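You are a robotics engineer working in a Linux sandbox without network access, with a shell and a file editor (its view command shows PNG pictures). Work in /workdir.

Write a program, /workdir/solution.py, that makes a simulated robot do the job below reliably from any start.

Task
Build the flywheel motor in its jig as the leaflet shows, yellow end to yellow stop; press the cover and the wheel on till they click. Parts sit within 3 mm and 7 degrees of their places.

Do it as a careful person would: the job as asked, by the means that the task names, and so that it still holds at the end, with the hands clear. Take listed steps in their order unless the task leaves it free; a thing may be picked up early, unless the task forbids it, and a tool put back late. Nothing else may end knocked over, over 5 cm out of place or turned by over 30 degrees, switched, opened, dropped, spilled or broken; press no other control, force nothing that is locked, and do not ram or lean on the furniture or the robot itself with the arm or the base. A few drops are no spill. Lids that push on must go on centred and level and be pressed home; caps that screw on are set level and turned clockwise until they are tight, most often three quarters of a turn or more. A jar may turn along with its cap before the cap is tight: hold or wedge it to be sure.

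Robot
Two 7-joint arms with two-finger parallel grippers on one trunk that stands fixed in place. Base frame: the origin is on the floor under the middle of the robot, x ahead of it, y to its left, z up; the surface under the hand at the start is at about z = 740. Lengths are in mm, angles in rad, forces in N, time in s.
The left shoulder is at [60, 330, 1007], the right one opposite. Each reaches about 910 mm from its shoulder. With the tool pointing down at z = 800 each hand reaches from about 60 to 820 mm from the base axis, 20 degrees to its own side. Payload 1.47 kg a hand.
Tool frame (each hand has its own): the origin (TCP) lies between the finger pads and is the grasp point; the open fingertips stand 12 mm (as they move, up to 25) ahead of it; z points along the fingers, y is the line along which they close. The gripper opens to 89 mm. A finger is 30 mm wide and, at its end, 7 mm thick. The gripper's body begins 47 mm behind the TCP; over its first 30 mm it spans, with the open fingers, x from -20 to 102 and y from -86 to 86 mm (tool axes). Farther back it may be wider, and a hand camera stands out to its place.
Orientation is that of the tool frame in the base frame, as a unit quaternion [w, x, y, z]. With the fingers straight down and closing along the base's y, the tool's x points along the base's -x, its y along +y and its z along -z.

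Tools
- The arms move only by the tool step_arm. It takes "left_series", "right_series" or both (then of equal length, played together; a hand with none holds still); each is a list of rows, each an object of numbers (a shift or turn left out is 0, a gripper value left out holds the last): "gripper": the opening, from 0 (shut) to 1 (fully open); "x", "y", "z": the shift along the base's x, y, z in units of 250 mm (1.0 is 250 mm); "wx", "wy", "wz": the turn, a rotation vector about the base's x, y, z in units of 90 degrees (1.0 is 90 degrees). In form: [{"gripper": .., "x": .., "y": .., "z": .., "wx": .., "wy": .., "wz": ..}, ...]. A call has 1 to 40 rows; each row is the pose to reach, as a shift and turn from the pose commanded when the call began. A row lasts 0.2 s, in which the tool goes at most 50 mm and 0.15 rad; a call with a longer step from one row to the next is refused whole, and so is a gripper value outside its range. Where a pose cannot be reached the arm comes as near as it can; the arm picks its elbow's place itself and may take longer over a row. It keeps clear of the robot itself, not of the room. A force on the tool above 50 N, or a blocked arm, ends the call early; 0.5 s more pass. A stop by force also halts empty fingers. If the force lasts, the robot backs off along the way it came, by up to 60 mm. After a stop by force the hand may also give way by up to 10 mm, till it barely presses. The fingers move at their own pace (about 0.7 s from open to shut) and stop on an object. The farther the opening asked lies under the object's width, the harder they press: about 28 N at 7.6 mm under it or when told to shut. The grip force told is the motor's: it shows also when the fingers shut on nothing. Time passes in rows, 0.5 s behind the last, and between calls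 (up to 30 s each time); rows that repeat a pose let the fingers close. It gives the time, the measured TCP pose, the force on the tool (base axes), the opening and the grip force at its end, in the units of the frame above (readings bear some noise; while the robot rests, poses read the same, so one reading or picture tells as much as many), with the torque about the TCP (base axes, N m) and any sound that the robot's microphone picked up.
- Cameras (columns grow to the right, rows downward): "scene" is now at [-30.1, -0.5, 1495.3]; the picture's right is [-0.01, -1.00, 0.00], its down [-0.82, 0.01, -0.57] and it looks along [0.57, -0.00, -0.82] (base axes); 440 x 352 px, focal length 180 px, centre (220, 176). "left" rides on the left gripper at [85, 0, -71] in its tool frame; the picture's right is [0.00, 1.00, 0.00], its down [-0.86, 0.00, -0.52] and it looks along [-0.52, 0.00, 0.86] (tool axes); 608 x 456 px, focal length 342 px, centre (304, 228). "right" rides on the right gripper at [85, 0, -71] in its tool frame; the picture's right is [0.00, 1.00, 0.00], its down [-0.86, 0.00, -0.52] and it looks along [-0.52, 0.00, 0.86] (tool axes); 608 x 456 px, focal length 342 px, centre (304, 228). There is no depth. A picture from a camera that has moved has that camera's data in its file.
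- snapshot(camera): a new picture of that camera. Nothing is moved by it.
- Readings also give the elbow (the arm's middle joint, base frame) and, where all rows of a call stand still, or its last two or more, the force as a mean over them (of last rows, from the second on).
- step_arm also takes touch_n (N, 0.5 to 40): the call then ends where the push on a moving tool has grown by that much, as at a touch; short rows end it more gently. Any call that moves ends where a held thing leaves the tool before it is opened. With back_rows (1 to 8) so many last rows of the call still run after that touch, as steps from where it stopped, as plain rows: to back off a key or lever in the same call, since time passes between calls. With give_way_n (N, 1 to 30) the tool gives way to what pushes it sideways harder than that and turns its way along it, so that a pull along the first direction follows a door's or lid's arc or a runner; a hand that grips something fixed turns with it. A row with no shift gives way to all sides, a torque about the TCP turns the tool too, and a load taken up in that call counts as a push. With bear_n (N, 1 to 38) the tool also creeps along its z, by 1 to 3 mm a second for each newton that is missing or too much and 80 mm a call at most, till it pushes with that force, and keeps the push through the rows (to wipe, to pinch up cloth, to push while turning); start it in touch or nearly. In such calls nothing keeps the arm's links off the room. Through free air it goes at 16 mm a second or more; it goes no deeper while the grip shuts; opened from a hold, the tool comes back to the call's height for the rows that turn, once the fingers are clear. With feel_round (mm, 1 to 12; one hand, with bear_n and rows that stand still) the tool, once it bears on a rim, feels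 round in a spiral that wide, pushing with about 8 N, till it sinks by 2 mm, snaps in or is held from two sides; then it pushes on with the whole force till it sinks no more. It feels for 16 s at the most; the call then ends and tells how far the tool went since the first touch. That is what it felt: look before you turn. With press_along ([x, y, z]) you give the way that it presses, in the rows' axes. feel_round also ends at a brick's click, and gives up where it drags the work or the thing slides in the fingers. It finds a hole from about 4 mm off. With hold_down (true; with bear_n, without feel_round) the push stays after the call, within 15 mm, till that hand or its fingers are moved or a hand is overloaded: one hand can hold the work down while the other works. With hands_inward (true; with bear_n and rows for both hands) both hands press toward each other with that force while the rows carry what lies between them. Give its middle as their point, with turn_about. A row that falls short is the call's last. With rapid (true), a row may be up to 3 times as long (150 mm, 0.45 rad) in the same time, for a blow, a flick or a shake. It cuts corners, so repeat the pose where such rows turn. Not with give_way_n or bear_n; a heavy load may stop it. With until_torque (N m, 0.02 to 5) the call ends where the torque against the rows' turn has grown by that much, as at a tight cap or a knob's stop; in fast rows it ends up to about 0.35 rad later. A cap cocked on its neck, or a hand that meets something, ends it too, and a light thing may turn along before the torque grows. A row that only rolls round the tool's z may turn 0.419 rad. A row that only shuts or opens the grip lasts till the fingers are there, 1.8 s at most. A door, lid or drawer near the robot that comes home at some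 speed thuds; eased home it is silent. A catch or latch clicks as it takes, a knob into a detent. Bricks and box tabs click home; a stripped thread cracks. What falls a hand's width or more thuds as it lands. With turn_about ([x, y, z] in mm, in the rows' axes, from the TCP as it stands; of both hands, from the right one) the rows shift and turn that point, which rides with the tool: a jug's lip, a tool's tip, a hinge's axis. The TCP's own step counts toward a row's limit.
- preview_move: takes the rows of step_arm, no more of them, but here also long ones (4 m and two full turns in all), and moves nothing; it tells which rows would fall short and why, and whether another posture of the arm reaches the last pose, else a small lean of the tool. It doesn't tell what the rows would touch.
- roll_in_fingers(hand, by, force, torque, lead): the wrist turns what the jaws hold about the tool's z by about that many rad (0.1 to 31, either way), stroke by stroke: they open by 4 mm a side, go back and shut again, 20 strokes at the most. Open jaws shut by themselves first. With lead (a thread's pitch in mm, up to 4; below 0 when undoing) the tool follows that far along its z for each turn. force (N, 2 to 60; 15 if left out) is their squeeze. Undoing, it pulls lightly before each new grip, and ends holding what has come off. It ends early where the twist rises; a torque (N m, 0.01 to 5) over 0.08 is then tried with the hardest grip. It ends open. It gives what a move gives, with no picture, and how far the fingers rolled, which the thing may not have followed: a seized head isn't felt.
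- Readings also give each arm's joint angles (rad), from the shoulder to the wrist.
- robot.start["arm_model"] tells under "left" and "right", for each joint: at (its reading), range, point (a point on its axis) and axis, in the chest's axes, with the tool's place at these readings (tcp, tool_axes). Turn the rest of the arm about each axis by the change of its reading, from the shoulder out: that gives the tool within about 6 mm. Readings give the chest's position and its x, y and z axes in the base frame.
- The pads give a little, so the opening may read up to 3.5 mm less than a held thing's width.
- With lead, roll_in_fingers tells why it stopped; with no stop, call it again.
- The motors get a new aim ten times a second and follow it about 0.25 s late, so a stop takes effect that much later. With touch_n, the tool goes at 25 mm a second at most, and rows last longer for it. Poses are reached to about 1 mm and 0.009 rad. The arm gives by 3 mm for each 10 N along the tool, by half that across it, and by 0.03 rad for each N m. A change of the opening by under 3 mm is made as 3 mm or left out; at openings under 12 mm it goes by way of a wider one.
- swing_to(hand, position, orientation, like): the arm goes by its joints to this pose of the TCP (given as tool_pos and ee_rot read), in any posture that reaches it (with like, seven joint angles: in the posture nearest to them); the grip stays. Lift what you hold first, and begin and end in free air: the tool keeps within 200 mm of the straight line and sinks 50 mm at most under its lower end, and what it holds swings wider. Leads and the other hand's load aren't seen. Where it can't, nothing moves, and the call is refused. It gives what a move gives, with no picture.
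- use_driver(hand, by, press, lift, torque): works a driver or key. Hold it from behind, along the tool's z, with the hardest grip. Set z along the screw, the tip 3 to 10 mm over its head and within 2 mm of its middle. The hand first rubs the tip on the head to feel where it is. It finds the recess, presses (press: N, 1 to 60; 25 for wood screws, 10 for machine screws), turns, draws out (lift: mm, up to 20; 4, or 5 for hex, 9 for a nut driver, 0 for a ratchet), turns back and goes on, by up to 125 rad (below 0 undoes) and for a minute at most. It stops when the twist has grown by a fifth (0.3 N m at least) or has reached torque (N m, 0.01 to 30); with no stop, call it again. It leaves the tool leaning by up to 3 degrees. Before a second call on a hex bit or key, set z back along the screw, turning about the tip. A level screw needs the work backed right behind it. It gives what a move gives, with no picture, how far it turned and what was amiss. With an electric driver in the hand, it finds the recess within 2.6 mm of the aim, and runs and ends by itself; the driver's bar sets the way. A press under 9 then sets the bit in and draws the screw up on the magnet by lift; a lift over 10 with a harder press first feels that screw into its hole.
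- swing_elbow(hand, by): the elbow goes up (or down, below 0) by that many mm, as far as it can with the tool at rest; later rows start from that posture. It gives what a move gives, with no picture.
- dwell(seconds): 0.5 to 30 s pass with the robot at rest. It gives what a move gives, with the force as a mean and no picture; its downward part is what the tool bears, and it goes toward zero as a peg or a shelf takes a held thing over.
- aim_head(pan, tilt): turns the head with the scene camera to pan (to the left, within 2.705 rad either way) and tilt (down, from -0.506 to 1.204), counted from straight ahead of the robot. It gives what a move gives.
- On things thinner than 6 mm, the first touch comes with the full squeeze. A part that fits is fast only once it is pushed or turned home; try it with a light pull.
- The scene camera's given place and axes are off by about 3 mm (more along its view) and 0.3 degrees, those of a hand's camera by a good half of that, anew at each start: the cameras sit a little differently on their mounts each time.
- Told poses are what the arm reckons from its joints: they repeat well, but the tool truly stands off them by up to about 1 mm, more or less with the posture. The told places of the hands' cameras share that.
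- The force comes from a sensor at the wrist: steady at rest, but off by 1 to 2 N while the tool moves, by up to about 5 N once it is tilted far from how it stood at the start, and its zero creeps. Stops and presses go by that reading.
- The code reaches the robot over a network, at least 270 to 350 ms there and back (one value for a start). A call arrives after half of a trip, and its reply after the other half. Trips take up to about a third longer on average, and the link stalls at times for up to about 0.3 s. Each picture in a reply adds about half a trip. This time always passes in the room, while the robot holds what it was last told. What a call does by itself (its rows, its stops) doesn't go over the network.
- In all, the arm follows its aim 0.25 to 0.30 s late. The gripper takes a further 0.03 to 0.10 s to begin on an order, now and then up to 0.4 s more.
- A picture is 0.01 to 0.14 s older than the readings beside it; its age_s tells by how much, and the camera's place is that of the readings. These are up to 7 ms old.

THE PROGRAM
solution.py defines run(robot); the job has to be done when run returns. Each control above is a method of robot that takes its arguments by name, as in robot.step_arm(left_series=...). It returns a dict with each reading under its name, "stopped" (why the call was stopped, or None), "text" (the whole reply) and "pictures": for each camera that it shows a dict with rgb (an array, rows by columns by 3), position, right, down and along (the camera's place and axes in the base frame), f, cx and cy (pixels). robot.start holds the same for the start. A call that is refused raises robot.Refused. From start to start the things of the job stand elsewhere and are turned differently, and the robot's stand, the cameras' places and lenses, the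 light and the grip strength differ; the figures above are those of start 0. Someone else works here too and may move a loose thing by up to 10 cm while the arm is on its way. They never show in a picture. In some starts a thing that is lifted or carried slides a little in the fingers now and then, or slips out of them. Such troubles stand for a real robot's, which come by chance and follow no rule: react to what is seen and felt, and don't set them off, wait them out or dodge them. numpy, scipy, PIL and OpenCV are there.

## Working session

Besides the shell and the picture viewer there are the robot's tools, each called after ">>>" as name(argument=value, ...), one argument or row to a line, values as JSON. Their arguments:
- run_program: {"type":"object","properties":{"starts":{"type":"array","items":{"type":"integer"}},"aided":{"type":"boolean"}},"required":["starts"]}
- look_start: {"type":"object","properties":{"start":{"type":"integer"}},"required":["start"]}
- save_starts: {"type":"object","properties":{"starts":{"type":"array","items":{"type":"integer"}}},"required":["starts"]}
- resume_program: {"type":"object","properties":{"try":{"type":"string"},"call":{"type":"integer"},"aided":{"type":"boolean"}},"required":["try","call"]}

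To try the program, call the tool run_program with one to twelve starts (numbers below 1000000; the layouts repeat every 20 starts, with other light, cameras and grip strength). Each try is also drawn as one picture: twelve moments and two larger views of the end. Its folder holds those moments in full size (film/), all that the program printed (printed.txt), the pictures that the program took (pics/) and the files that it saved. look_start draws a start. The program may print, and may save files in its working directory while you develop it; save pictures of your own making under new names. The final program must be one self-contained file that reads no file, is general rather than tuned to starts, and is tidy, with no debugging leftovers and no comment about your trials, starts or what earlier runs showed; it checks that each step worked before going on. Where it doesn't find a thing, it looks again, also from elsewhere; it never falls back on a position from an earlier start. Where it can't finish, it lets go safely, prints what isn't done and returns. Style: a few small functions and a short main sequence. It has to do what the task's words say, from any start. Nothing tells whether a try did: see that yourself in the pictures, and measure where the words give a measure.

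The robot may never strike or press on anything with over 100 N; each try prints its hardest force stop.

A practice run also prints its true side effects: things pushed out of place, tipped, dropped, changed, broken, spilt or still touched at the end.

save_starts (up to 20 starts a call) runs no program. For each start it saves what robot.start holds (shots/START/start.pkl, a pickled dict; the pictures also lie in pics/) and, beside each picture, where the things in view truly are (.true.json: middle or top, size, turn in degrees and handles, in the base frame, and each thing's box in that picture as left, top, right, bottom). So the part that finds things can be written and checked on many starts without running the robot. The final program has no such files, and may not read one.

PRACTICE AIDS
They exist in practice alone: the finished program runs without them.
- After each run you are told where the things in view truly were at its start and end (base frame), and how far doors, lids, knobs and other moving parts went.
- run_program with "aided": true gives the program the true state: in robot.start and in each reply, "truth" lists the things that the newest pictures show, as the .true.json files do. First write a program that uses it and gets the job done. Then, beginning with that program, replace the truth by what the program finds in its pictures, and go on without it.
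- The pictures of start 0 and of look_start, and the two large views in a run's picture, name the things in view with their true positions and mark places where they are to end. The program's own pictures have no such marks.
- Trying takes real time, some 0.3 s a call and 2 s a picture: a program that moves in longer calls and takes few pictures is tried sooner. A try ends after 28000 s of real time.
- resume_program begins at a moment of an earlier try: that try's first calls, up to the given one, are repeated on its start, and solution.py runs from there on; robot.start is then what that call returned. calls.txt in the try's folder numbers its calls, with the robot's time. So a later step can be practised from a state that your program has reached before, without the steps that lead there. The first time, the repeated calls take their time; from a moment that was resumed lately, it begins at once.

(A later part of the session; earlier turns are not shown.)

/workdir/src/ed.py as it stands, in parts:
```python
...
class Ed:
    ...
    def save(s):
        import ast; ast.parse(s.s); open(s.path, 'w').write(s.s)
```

```bash
cd /workdir; sed -n 305,345p src/main.py; awk 'length>120' src/main.py | wc -l; python3 -m pyflakes src/main.py 2>&1 | head; cat src/build.sh; ls; ls runs 2>/dev/null | tail -5
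```

```text
def measure(views, part, near, reach, flat):
    """A part's exact pose, or None if it is not within reach. Unless flat, it may lie askew on anything."""
    pose, score = sight(views, part, near, reach, [part.rest] if flat else TABLE + np.arange(0, 52, 5))
    if score < 0.45:
        return None
    if part.kind not in BOXES:
        return triangulate(views, MARKS[part.kind], triangulate(views, MARKS[part.kind], pose))
    # A shadow at one end draws the match along the part, so the outline is also fitted from either side.
    starts = [shifted(pose, [x, 0, 0]) + [0, 0, 0, yaw] for x, yaw in product((0, -12, 12), (0, 180))]
    poses, shares = zip(*(fit_boxes(views, part.kind, start, flat) for start in starts))
    pose = next(fit for fit, share in zip(poses, shares) if share > max(shares) - 0.1)
    if flat:
        pose = right_way_round(views, part.kind, pose)
    return None if pose is None else fit_boxes(views, part.kind, pose, flat)[0]


# ---------------------------------------------------------------- moving

class Hand:
    """One arm with its tool pointing down. Its yaw is the direction in which its camera looks."""

    def __init__(self, robot, side):
        self.robot, self.side, self.reply = robot, side, robot.start
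        self.sign = 1 if side == "left" else -1
        self.shoulder = np.array([60, 330 * self.sign])
        self.mounts, self.table_colour = [], None
        self.table_colour = self.view(robot.start["pictures"][side]).table_colour
        self.aim, self.aim_rotation = self.place, self.rotation
        self.take_stock()

    @property
    def place(self):
        return np.array(self.reply[self.side + "_tool_pos"], float)

    @property
    def rotation(self):
        return Rotation.from_quat(np.roll(self.reply[self.side + "_ee_rot"], -1))

    @property
    def opening(self):
        return self.reply[self.side + "_opening"]
0
python3.13: No module named pyflakes
#!/bin/bash
cd /workdir/src
if [ "$1" = clean ]; then cp main.py ../solution.py; else cat main.py debug.py > ../solution.py; fi
dev
pics
runs
shots
solution.py
src
start0
view
034_start356
034_start357
034_start362
034_start369
034_start375
```

```bash
cd /workdir; src/build.sh clean; cmp src/main.py solution.py && echo same; grep -n "truth\|open(\|pickle" solution.py
```

```text
same
```

>>> run_program(
  starts=[1000,1021,1042,1063,1084,1105,1126,1147,1168,1189],
  aided=false,
)

```text
start 1000: the program ran to its end; ended at 549 s after 278 calls; force stops 0; side effects: none; picture: runs/035_start1000/film.png
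truly, at the start (base frame, mm): motor case middle [421.0, -2.0, 755.0], turned -55.0 degrees; flywheel middle [491.0, -183.0, 751.0], turned -59.0 degrees; double gear middle [525.0, -233.0, 750.0], turned -19.0 degrees; double gear middle [435.0, -220.0, 750.0], turned 21.0 degrees; drive gear middle [553.0, -286.0, 757.0], turned 61.0 degrees; collar middle [462.0, -268.0, 750.0], turned -59.0 degrees; motor cover middle [534.0, 201.0, 756.0], turned 123.0 degrees; road wheel middle [494.0, -317.0, 751.0], turned -59.0 degrees; gear tray middle [495.0, -251.0, 748.0], turned -59.0 degrees
truly, at the end (base frame, mm): motor case middle [550.0, 10.0, 765.0], turned -90.0 degrees; drive gear middle [550.0, -24.0, 784.0], turned 61.0 degrees; motor cover middle [550.0, 10.0, 769.0], turned -90.0 degrees; road wheel middle [550.0, -24.0, 794.0], turned -59.0 degrees; gear tray middle [495.0, -251.0, 748.0], turned -58.0 degrees

start 1021: the program ran to its end; ended at 572 s after 270 calls; force stops 0; side effects: none; picture: runs/035_start1021/film.png
truly, at the start (base frame, mm): motor case middle [573.0, 144.0, 755.0], turned 103.0 degrees; flywheel middle [584.0, -246.0, 751.0], turned -94.0 degrees; double gear middle [581.0, -306.0, 750.0], turned -54.0 degrees; double gear middle [516.0, -243.0, 750.0], turned -14.0 degrees; drive gear middle [573.0, -366.0, 757.0], turned 26.0 degrees; collar middle [511.0, -298.0, 750.0], turned -94.0 degrees; motor cover middle [540.0, 279.0, 756.0], turned 8.0 degrees; road wheel middle [507.0, -356.0, 751.0], turned -94.0 degrees; gear tray middle [546.0, -303.0, 748.0], turned -94.0 degrees; leaflet middle [824.0, -5.0, 873.0], turned -96.0 degrees
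truly, at the end (base frame, mm): motor case middle [550.0, -40.0, 765.0], turned -90.0 degrees; flywheel middle [551.0, -6.0, 761.0], turned -95.0 degrees; double gear middle [549.0, -51.0, 772.0], turned -62.0 degrees; double gear middle [553.0, -29.0, 767.0], turned -15.0 degrees; drive gear middle [550.0, -74.0, 784.0], turned 26.0 degrees; motor cover middle [550.0, -40.0, 769.0], turned -90.0 degrees; road wheel middle [550.0, -74.0, 794.0], turned -95.0 degrees

start 1042: the program ran to its end; ended at 669 s after 318 calls; force stops 0; side effects: none; picture: runs/035_start1042/film.png
truly, at the start (base frame, mm): motor case middle [579.0, 129.0, 755.0], turned 26.0 degrees; flywheel middle [440.0, -279.0, 751.0], turned -71.0 degrees; double gear middle [461.0, -335.0, 750.0], turned -31.0 degrees; double gear middle [376.0, -303.0, 750.0], turned 9.0 degrees; drive gear middle [477.0, -393.0, 757.0], turned 49.0 degrees; collar middle [393.0, -355.0, 750.0], turned -71.0 degrees; motor cover middle [400.0, 77.0, 756.0], turned -21.0 degrees; road wheel middle [413.0, -411.0, 751.0], turned -71.0 degrees; gear tray middle [428.0, -346.0, 748.0], turned -71.0 degrees; leaflet middle [761.0, -206.0, 873.0], turned -104.0 degrees
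truly, at the end (base frame, mm): motor case middle [500.0, -90.0, 765.0], turned -90.0 degrees; double gear middle [504.0, -79.0, 767.0], turned -31.0 degrees; double gear middle [499.0, -102.0, 772.0], turned 20.0 degrees; motor cover middle [500.0, -90.0, 769.0], turned -90.0 degrees; road wheel middle [501.0, -125.0, 794.0], turned -72.0 degrees; gear tray middle [428.0, -346.0, 748.0], turned -71.0 degrees

start 1063: the program ran to its end; ended at 589 s after 290 calls; force stops 0; side effects: none; picture: runs/035_start1063/film.png
truly, at the start (base frame, mm): motor case middle [540.0, 305.0, 755.0], turned 156.0 degrees; flywheel middle [606.0, -159.0, 751.0], turned -109.0 degrees; double gear middle [589.0, -217.0, 750.0], turned -69.0 degrees; double gear middle [541.0, -139.0, 750.0], turned -29.0 degrees; drive gear middle [567.0, -273.0, 757.0], turned 11.0 degrees; collar middle [523.0, -191.0, 750.0], turned -109.0 degrees; motor cover middle [513.0, 154.0, 756.0], turned 64.0 degrees; road wheel middle [505.0, -247.0, 751.0], turned -109.0 degrees; gear tray middle [556.0, -206.0, 748.0], turned -109.0 degrees
truly, at the end (base frame, mm): motor case middle [600.0, 10.0, 765.0], turned -90.0 degrees; flywheel middle [601.0, 44.0, 761.0], turned -110.0 degrees; double gear middle [599.0, -1.0, 772.0], turned -68.0 degrees; double gear middle [603.0, 21.0, 767.0], turned -27.0 degrees; drive gear middle [601.0, -24.0, 784.0], turned 11.0 degrees; collar middle [521.0, -192.0, 750.0], turned -179.0 degrees; motor cover middle [513.0, 154.0, 756.0], turned 64.0 degrees; road wheel middle [505.0, -247.0, 751.0], turned -109.0 degrees
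Stopped: the collar did not go on. Not mounted: collar, cover, wheel

start 1084: the program ran to its end; ended at 505 s after 240 calls; force stops 0; side effects: none; picture: runs/035_start1084/film.png
truly, at the start (base frame, mm): motor case middle [594.0, 216.0, 755.0], turned -1.0 degrees; flywheel middle [672.0, -216.0, 751.0], turned -125.0 degrees; double gear middle [639.0, -266.0, 750.0], turned -85.0 degrees; double gear middle [615.0, -178.0, 750.0], turned -45.0 degrees; drive gear middle [602.0, -313.0, 757.0], turned -5.0 degrees; collar middle [583.0, -223.0, 750.0], turned -125.0 degrees; motor cover middle [475.0, 318.0, 756.0], turned -151.0 degrees; road wheel middle [549.0, -271.0, 751.0], turned -125.0 degrees; gear tray middle [610.0, -246.0, 748.0], turned -125.0 degrees
truly, at the end (base frame, mm): motor case middle [600.0, 10.0, 765.0], turned -90.0 degrees; double gear middle [603.0, 21.0, 767.0], turned -85.0 degrees; double gear middle [599.0, -1.0, 772.0], turned -45.0 degrees; drive gear middle [600.0, -24.0, 784.0], turned -1.0 degrees; motor cover middle [600.0, 10.0, 769.0], turned -90.0 degrees; road wheel middle [600.0, -24.0, 794.0], turned -126.0 degrees

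start 1105: the program ran to its end; ended at 506 s after 239 calls; force stops 0; side effects: none; picture: runs/035_start1105/film.png
truly, at the start (base frame, mm): motor case middle [584.0, 415.0, 755.0], turned -34.0 degrees; flywheel middle [598.0, -64.0, 751.0], turned -95.0 degrees; double gear middle [594.0, -124.0, 750.0], turned -55.0 degrees; double gear middle [530.0, -59.0, 750.0], turned -15.0 degrees; drive gear middle [586.0, -183.0, 757.0], turned 25.0 degrees; collar middle [524.0, -114.0, 750.0], turned -95.0 degrees; motor cover middle [429.0, 248.0, 756.0], turned 143.0 degrees; road wheel middle [519.0, -173.0, 751.0], turned -95.0 degrees; gear tray middle [559.0, -120.0, 748.0], turned -95.0 degrees
truly, at the end (base frame, mm): motor case middle [551.0, 110.0, 765.0], turned -90.0 degrees; motor cover middle [551.0, 110.0, 769.0], turned -90.0 degrees; road wheel middle [551.0, 75.0, 794.0], turned -97.0 degrees

start 1126: the program ran to its end; ended at 503 s after 240 calls; force stops 0; side effects: none; picture: runs/035_start1126/film.png
truly, at the start (base frame, mm): motor case middle [556.0, 304.0, 755.0], turned 171.0 degrees; flywheel middle [549.0, -180.0, 751.0], turned -87.0 degrees; double gear middle [554.0, -240.0, 750.0], turned -47.0 degrees; double gear middle [481.0, -185.0, 750.0], turned -7.0 degrees; drive gear middle [555.0, -300.0, 757.0], turned 33.0 degrees; collar middle [483.0, -240.0, 750.0], turned -87.0 degrees; motor cover middle [407.0, 92.0, 756.0], turned 116.0 degrees; road wheel middle [488.0, -299.0, 751.0], turned -87.0 degrees; leaflet middle [793.0, 37.0, 873.0], turned -80.0 degrees; gear tray middle [519.0, -241.0, 748.0], turned -87.0 degrees
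truly, at the end (base frame, mm): motor case middle [550.0, 60.0, 765.0], turned -90.0 degrees; flywheel middle [551.0, 94.0, 761.0], turned -86.0 degrees; motor cover middle [550.0, 60.0, 769.0], turned -90.0 degrees; road wheel middle [550.0, 26.0, 794.0], turned -87.0 degrees

start 1147: the program ran to its end; ended at 635 s after 295 calls; force stops 0; side effects: none; picture: runs/035_start1147/film.png
truly, at the start (base frame, mm): motor case middle [572.0, 229.0, 755.0], turned 103.0 degrees; flywheel middle [555.0, -205.0, 751.0], turned -98.0 degrees; double gear middle [549.0, -264.0, 750.0], turned -58.0 degrees; double gear middle [487.0, -197.0, 750.0], turned -18.0 degrees; drive gear middle [538.0, -323.0, 757.0], turned 22.0 degrees; collar middle [479.0, -252.0, 750.0], turned -98.0 degrees; motor cover middle [359.0, 198.0, 756.0], turned 109.0 degrees; road wheel middle [472.0, -310.0, 751.0], turned -98.0 degrees; gear tray middle [514.0, -259.0, 748.0], turned -98.0 degrees; leaflet middle [773.0, 11.0, 873.0], turned -99.0 degrees
truly, at the end (base frame, mm): motor case middle [500.0, 9.0, 765.0], turned -90.0 degrees; drive gear middle [500.0, -26.0, 784.0], turned 22.0 degrees; motor cover middle [500.0, 9.0, 769.0], turned -90.0 degrees; gear tray middle [514.0, -260.0, 748.0], turned -98.0 degrees
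Stopped: the wheel is not to be found. Not mounted: wheel

start 1168: the program ran to its end; ended at 516 s after 251 calls; force stops 0; side effects: none; picture: runs/035_start1168/film.png
truly, at the start (base frame, mm): motor case middle [567.0, 331.0, 755.0], turned 102.0 degrees; flywheel middle [572.0, -117.0, 751.0], turned -69.0 degrees; double gear middle [596.0, -172.0, 750.0], turned -29.0 degrees; double gear middle [510.0, -144.0, 750.0], turned 11.0 degrees; drive gear middle [615.0, -230.0, 757.0], turned 51.0 degrees; collar middle [529.0, -195.0, 750.0], turned -69.0 degrees; motor cover middle [464.0, 40.0, 756.0], turned 164.0 degrees; road wheel middle [551.0, -250.0, 751.0], turned -69.0 degrees; gear tray middle [563.0, -185.0, 748.0], turned -69.0 degrees
truly, at the end (base frame, mm): motor case middle [600.0, 60.0, 765.0], turned -90.0 degrees; flywheel middle [601.0, 94.0, 761.0], turned -69.0 degrees; double gear middle [599.0, 49.0, 772.0], turned -28.0 degrees; double gear middle [603.0, 71.0, 767.0], turned 12.0 degrees; drive gear middle [600.0, 25.0, 784.0], turned 55.0 degrees; collar middle [600.0, 94.0, 775.0], turned -69.0 degrees; motor cover middle [600.0, 60.0, 769.0], turned -90.0 degrees; road wheel middle [600.0, 25.0, 794.0], turned -69.0 degrees

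start 1189: the program ran to its end; ended at 529 s after 251 calls; force stops 0; side effects: none; picture: runs/035_start1189/film.png
truly, at the start (base frame, mm): motor case middle [598.0, 153.0, 755.0], turned 41.0 degrees; flywheel middle [524.0, -254.0, 751.0], turned -106.0 degrees; double gear middle [510.0, -312.0, 750.0], turned -66.0 degrees; double gear middle [459.0, -237.0, 750.0], turned -26.0 degrees; drive gear middle [490.0, -369.0, 757.0], turned 14.0 degrees; collar middle [442.0, -289.0, 750.0], turned -106.0 degrees; motor cover middle [427.0, 34.0, 756.0], turned 77.0 degrees; road wheel middle [427.0, -346.0, 751.0], turned -106.0 degrees; gear tray middle [476.0, -302.0, 748.0], turned -106.0 degrees
truly, at the end (base frame, mm): motor case middle [550.0, -90.0, 765.0], turned -90.0 degrees; flywheel middle [550.0, -57.0, 761.0], turned -106.0 degrees; double gear middle [554.0, -80.0, 767.0], turned -72.0 degrees; double gear middle [549.0, -102.0, 772.0], turned -25.0 degrees; collar middle [551.0, -57.0, 775.0], turned -104.0 degrees; motor cover middle [550.0, -90.0, 769.0], turned -90.0 degrees; road wheel middle [550.0, -125.0, 794.0], turned -106.0 degrees; gear tray middle [476.0, -302.0, 748.0], turned -106.0 degrees
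```

View /workdir/runs/035_start1063/film.png

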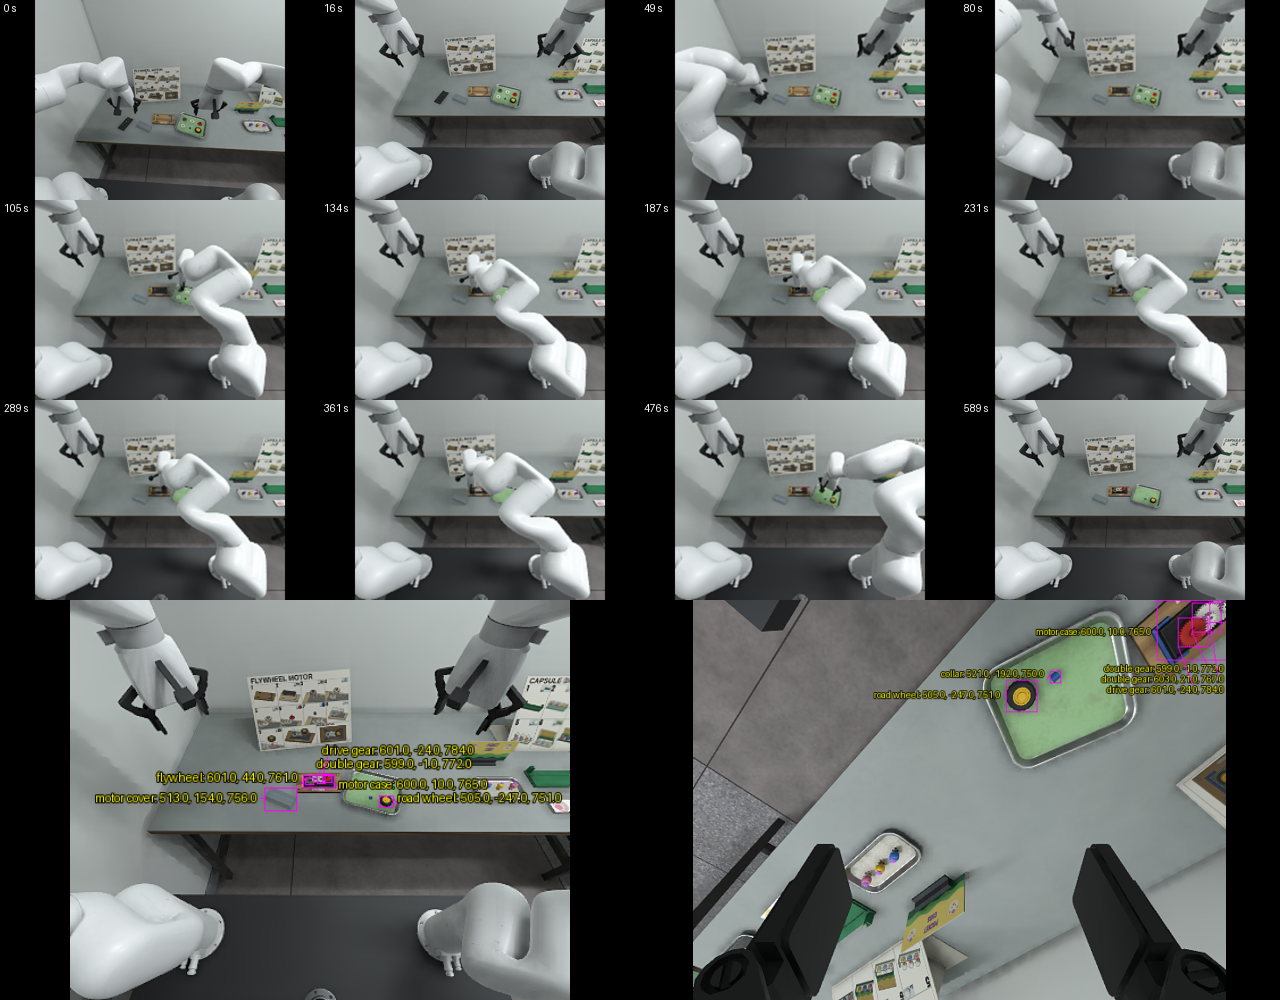

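```bash
cd /workdir; ls runs/035_start1063 runs/035_start1063/pics | head -90 | tr '\n' ' '; echo; wc runs/035_start1063/calls.txt; sed -n 165,292p runs/035_start1063/calls.txt | cut -c1-170
```

```text
runs/035_start1063: calls.txt film film.png pics printed.txt solution.py  runs/035_start1063/pics: 000_left.json 000_left.png 000_right.json 000_right.png 000_scene.json 000_scene.png 010_scene.json 010_scene.png 012_scene.json 012_scene.png 014_left.json 014_left.png 017_left.json 017_left.png 019_left.json 019_left.png 022_left.json 022_left.png 029_left.json 029_left.png 032_left.json 032_left.png 052_right.json 052_right.png 054_right.json 054_right.png 057_right.json 057_right.png 064_right.json 064_right.png 067_right.json 067_right.png 072_right.json 072_right.png 085_right.json 085_right.png 087_right.json 087_right.png 090_right.json 090_right.png 097_right.json 097_right.png 099_right.json 099_right.png 104_right.json 104_right.png 117_right.json 117_right.png 119_right.json 119_right.png 121_right.json 121_right.png 129_right.json 129_right.png 131_right.json 131_right.png 136_right.json 136_right.png 148_right.json 148_right.png 151_right.json 151_right.png 153_right.json 153_right.png 160_right.json 160_right.png 162_right.json 162_right.png 166_right.json 166_right.png 178_right.json 178_right.png 180_right.json 180_right.png 182_right.json 182_right.png 189_right.json 189_right.png 191_right.json 191_right.png 195_right.json 
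 290 1160 5931 runs/035_start1063/calls.txt
165 326.8 s step_arm
166 328.6 s step_arm
167 330.8 s step_arm
168 332.2 s step_arm
169 334.9 s step_arm
170 335.2 s snapshot
171 338.0 s step_arm
172 338.3 s snapshot
173 341.2 s step_arm
174 342.9 s step_arm
175 343.2 s snapshot
176 346.0 s step_arm
177 346.3 s snapshot
178 347.9 s step_arm
179 352.0 s step_arm
180 353.9 s step_arm
181 355.5 s step_arm
182 358.2 s step_arm
183 358.5 s snapshot
184 361.3 s step_arm
185 361.6 s snapshot
186 364.5 s step_arm
187 366.2 s step_arm
188 366.5 s snapshot
189 369.3 s step_arm
190 369.6 s snapshot
191 371.3 s step_arm
192 376.0 s step_arm
193 377.8 s step_arm
194 381.5 s step_arm
195 386.2 s step_arm
196 388.0 s step_arm
197 390.5 s step_arm
198 395.2 s step_arm
199 397.0 s step_arm
200 400.6 s step_arm
201 405.1 s step_arm
202 406.9 s step_arm
203 409.4 s step_arm
204 414.2 s step_arm
205 416.1 s step_arm
206 419.8 s step_arm
207 423.9 s step_arm
208 425.8 s step_arm
209 428.2 s step_arm
210 432.8 s step_arm
211 434.6 s step_arm
212 438.3 s step_arm
213 443.1 s step_arm
214 444.8 s step_arm
215 445.1 s snapshot
216 447.7 s step_arm
217 451.6 s step_arm
218 459.1 s step_arm
219 460.8 s step_arm
220 462.4 s step_arm
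221 464.5 s step_arm
222 464.8 s snapshot
223 466.9 s step_arm
224 467.1 s snapshot
225 468.8 s step_arm
226 471.2 s step_arm
227 473.1 s swing_to
228 476.1 s step_arm
229 477.7 s step_arm
230 478.0 s snapshot
231 480.9 s step_arm
232 481.1 s snapshot
233 482.8 s step_arm
234 486.2 s step_arm
235 488.1 s step_arm
236 489.8 s step_arm
237 492.5 s step_arm
238 492.8 s snapshot
239 495.6 s step_arm
240 495.9 s snapshot
241 498.8 s step_arm
242 500.5 s step_arm
243 500.8 s snapshot
244 503.6 s step_arm
245 503.9 s snapshot
246 506.2 s step_arm
247 510.4 s step_arm
248 512.3 s step_arm
249 514.0 s step_arm
250 516.6 s step_arm
251 516.9 s snapshot
252 519.7 s step_arm
253 520.0 s snapshot
254 523.0 s step_arm
255 524.8 s step_arm
256 525.1 s snapshot
257 527.9 s step_arm
258 528.2 s snapshot
259 530.0 s step_arm
260 533.2 s step_arm
261 534.8 s step_arm
262 536.5 s step_arm
263 539.1 s step_arm
264 539.5 s snapshot
265 542.2 s step_arm
266 542.6 s snapshot
267 545.5 s step_arm
268 547.1 s step_arm
269 547.4 s snapshot
270 550.2 s step_arm
271 550.5 s snapshot
272 552.6 s step_arm
273 556.9 s step_arm
274 558.5 s step_arm
275 560.2 s step_arm
276 562.8 s step_arm
277 563.1 s snapshot
278 566.0 s step_arm
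279 566.3 s snapshot
280 569.1 s step_arm
281 570.8 s step_arm
282 571.1 s snapshot
283 573.9 s step_arm
284 574.2 s snapshot
285 576.3 s step_arm
286 580.6 s step_arm
287 582.5 s step_arm
288 584.1 s step_arm
289 586.8 s step_arm
290 588.6 s swing_to
```

```bash
cd /workdir; ls runs/035_start1063/pics/*.png | tail -42 | xargs -n1 basename | tr '\n' ' '; sed -n 140,166p runs/035_start1063/calls.txt | tr '\n' ';'; cat > dev/sheet.py <<'E'
import sys,glob
from PIL import Image, ImageDraw
run=sys.argv[1]; ids=sys.argv[2:]
ims=[]
for i in ids:
    f=glob.glob(f'/workdir/runs/{run}/pics/{int(i):03d}_*.png')[0]
    im=Image.open(f).convert('RGB'); ImageDraw.Draw(im).text((5,5),i,fill=(255,0,0)); ims.append(im)
W=2 if len(ims)<=4 else 3
H=(len(ims)+W-1)//W
s=Image.new('RGB',(608*W,456*H))
for k,im in enumerate(ims): s.paste(im,(608*(k%W),456*(k//W)))
s.save('/workdir/view/a.png')
E
```

```text
136_right.png 148_right.png 151_right.png 153_right.png 160_right.png 162_right.png 166_right.png 178_right.png 180_right.png 182_right.png 189_right.png 191_right.png 195_right.png 204_right.png 206_right.png 210_right.png 212_right.png 218_right.png 221_right.png 224_right.png 226_right.png 254_right.png 262_right.png 264_right.png 271_right.png 273_right.png 279_right.png 281_right.png 284_right.png 287_right.png 293_right.png 295_right.png 298_right.png 300_right.png 307_right.png 309_right.png 312_right.png 314_right.png 321_right.png 323_right.png 326_right.png 328_right.png 140 279.7 s step_arm;141 283.0 s step_arm;142 287.3 s step_arm;143 289.0 s step_arm;144 290.4 s step_arm;145 291.9 s step_arm;146 292.2 s snapshot;147 294.8 s step_arm;148 295.1 s snapshot;149 297.1 s step_arm;150 297.4 s snapshot;151 299.0 s step_arm;152 301.5 s step_arm;153 303.5 s swing_to;154 306.6 s step_arm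;155 308.2 s step_arm;156 308.6 s snapshot;157 311.5 s step_arm;158 311.8 s snapshot;159 313.8 s step_arm;160 317.9 s step_arm;161 319.5 s step_arm;162 319.8 s snapshot;163 322.1 s step_arm;164 324.3 s step_arm;165 326.8 s step_arm;166 328.6 s step_arm;
```

View /workdir/runs/035_start1147/film.png

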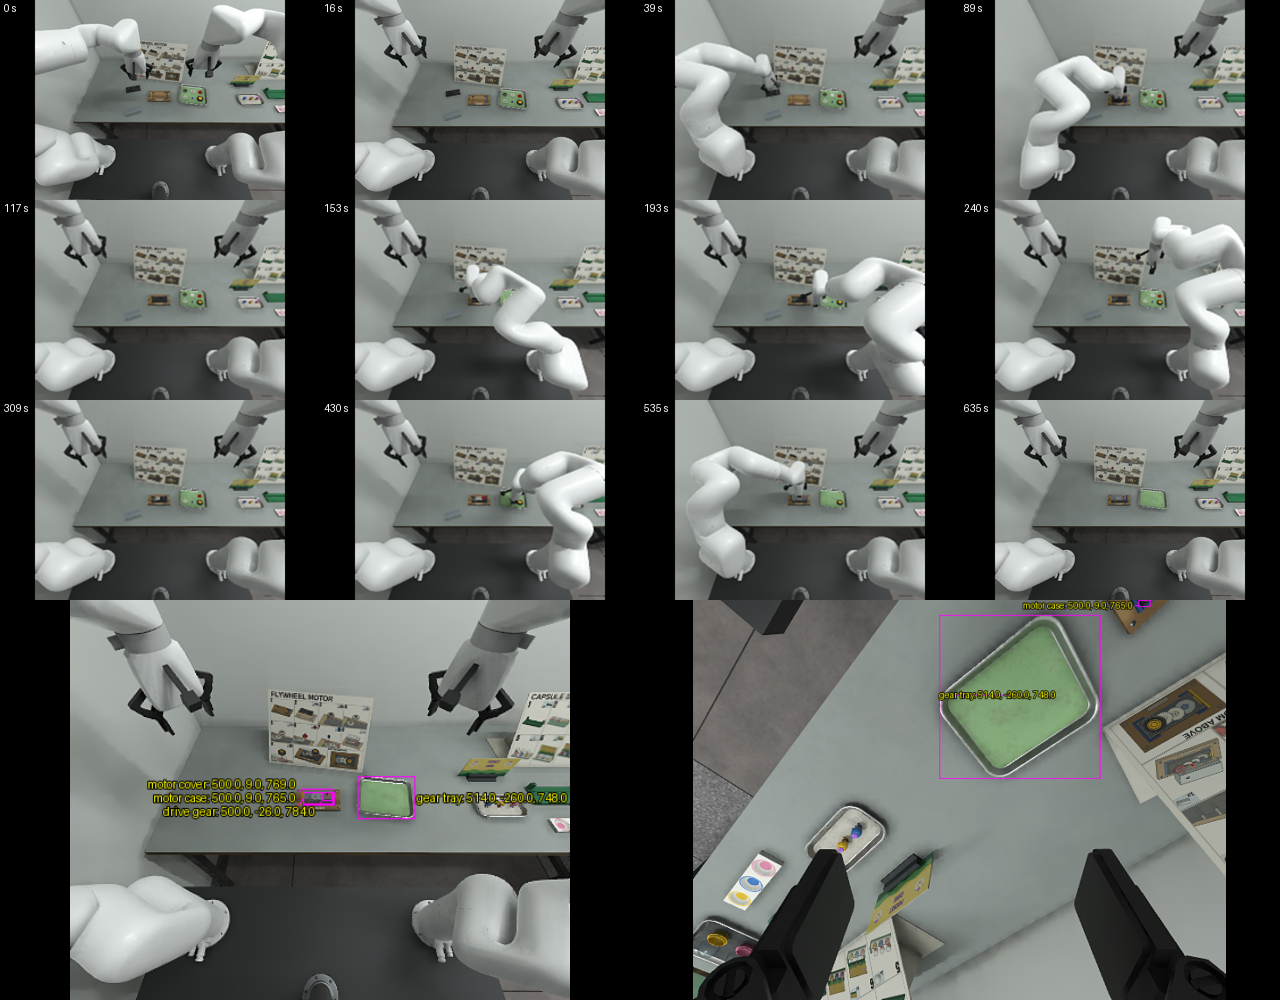

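```bash
cd /workdir; ls runs/035_start1147/pics/*.png | tail -34 | xargs -n1 basename | tr '\n' ' '; ls runs/035_start1147/film; sed -n 225,296p runs/035_start1147/calls.txt | tr '\n' ';'; python3 dev/sheet.py 035_start1063 189 191 195 204 206 210
```

```text
194_right.png 196_right.png 203_right.png 205_right.png 209_right.png 221_right.png 224_right.png 226_right.png 232_right.png 234_right.png 239_right.png 252_left.png 254_left.png 256_left.png 263_left.png 265_left.png 288_right.png 290_right.png 292_right.png 299_right.png 301_right.png 305_right.png 314_right.png 316_right.png 318_right.png 320_right.png 322_right.png 324_right.png 326_right.png 328_right.png 330_right.png 332_right.png 334_right.png 336_right.png 00_0s.png
01_16s.png
02_39s.png
03_89s.png
04_117s.png
05_153s.png
06_193s.png
07_240s.png
08_309s.png
09_430s.png
10_535s.png
11_635s.png
225 484.2 s snapshot;226 486.4 s step_arm;227 490.1 s step_arm;228 491.9 s step_arm;229 493.8 s step_arm;230 499.5 s step_arm;231 502.0 s step_arm;232 504.1 s step_arm;233 508.0 s step_arm;234 516.3 s step_arm;235 518.0 s step_arm;236 520.8 s step_arm;237 522.7 s step_arm;238 526.8 s step_arm;239 530.5 s step_arm;240 535.3 s step_arm;241 537.6 s step_arm;242 539.1 s step_arm;243 546.4 s step_arm;244 548.4 s swing_to;245 551.9 s step_arm;246 552.2 s snapshot;247 555.2 s step_arm;248 555.6 s snapshot;249 557.6 s step_arm;250 558.0 s snapshot;251 559.8 s step_arm;252 562.5 s step_arm;253 564.4 s swing_to;254 567.3 s step_arm;255 569.0 s step_arm;256 569.4 s snapshot;257 572.2 s step_arm;258 572.6 s snapshot;259 574.3 s step_arm;260 578.6 s step_arm;261 580.3 s step_arm;262 580.7 s snapshot;263 582.8 s step_arm;264 585.6 s step_arm;265 588.1 s step_arm;266 590.3 s step_arm;267 592.3 s step_arm;268 593.8 s step_arm;269 596.5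 s step_arm;270 596.9 s snapshot;271 599.8 s step_arm;272 600.1 s snapshot;273 602.6 s step_arm;274 603.0 s snapshot;275 605.0 s step_arm;276 605.4 s snapshot;277 607.4 s step_arm;278 607.8 s snapshot;279 609.9 s step_arm;280 610.2 s snapshot;281 612.8 s step_arm;282 613.2 s snapshot;283 615.4 s step_arm;284 615.7 s snapshot;285 618.0 s step_arm;286 618.4 s snapshot;287 620.5 s step_arm;288 620.8 s snapshot;289 623.1 s step_arm;290 623.5 s snapshot;291 625.6 s step_arm;292 625.9 s snapshot;293 627.9 s step_arm;294 631.4 s step_arm;295 634.4 s swing_to;
```

View /workdir/view/a.png

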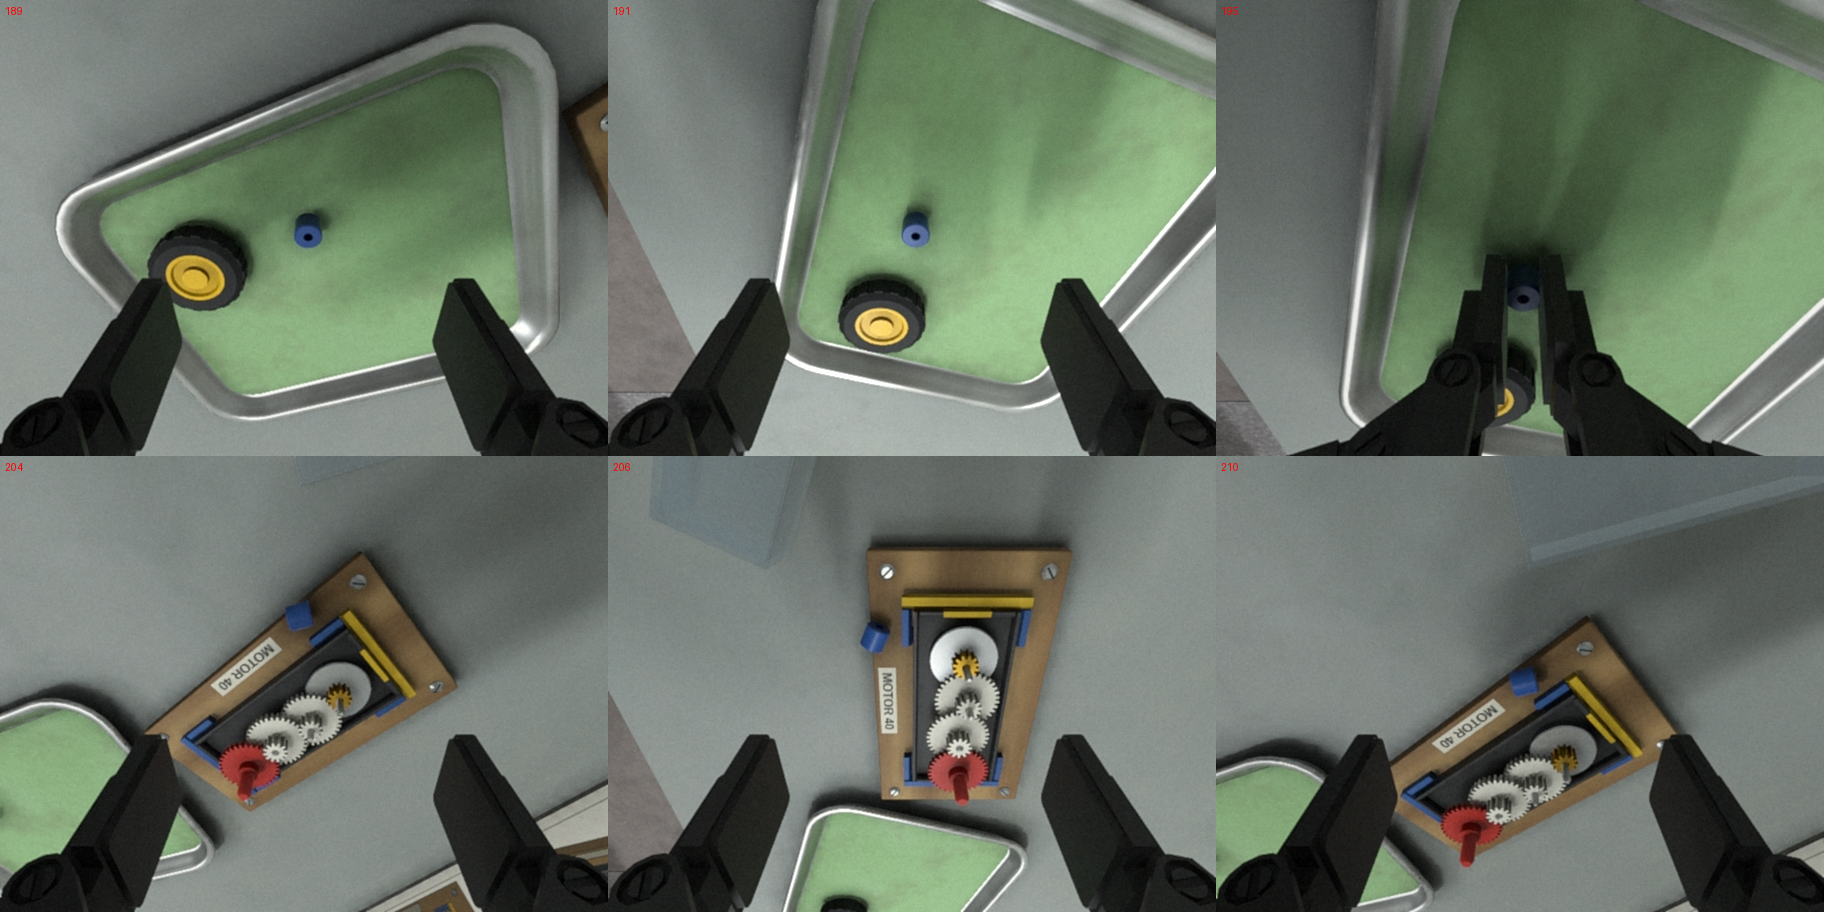

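```bash
cd /workdir; python3 dev/sheet.py 035_start1063 254 262 271 273 281 300; cp view/a.png view/b.png; python3 dev/sheet.py 035_start1147 301 305 314 316 322 334
```

```text
(no output)
```

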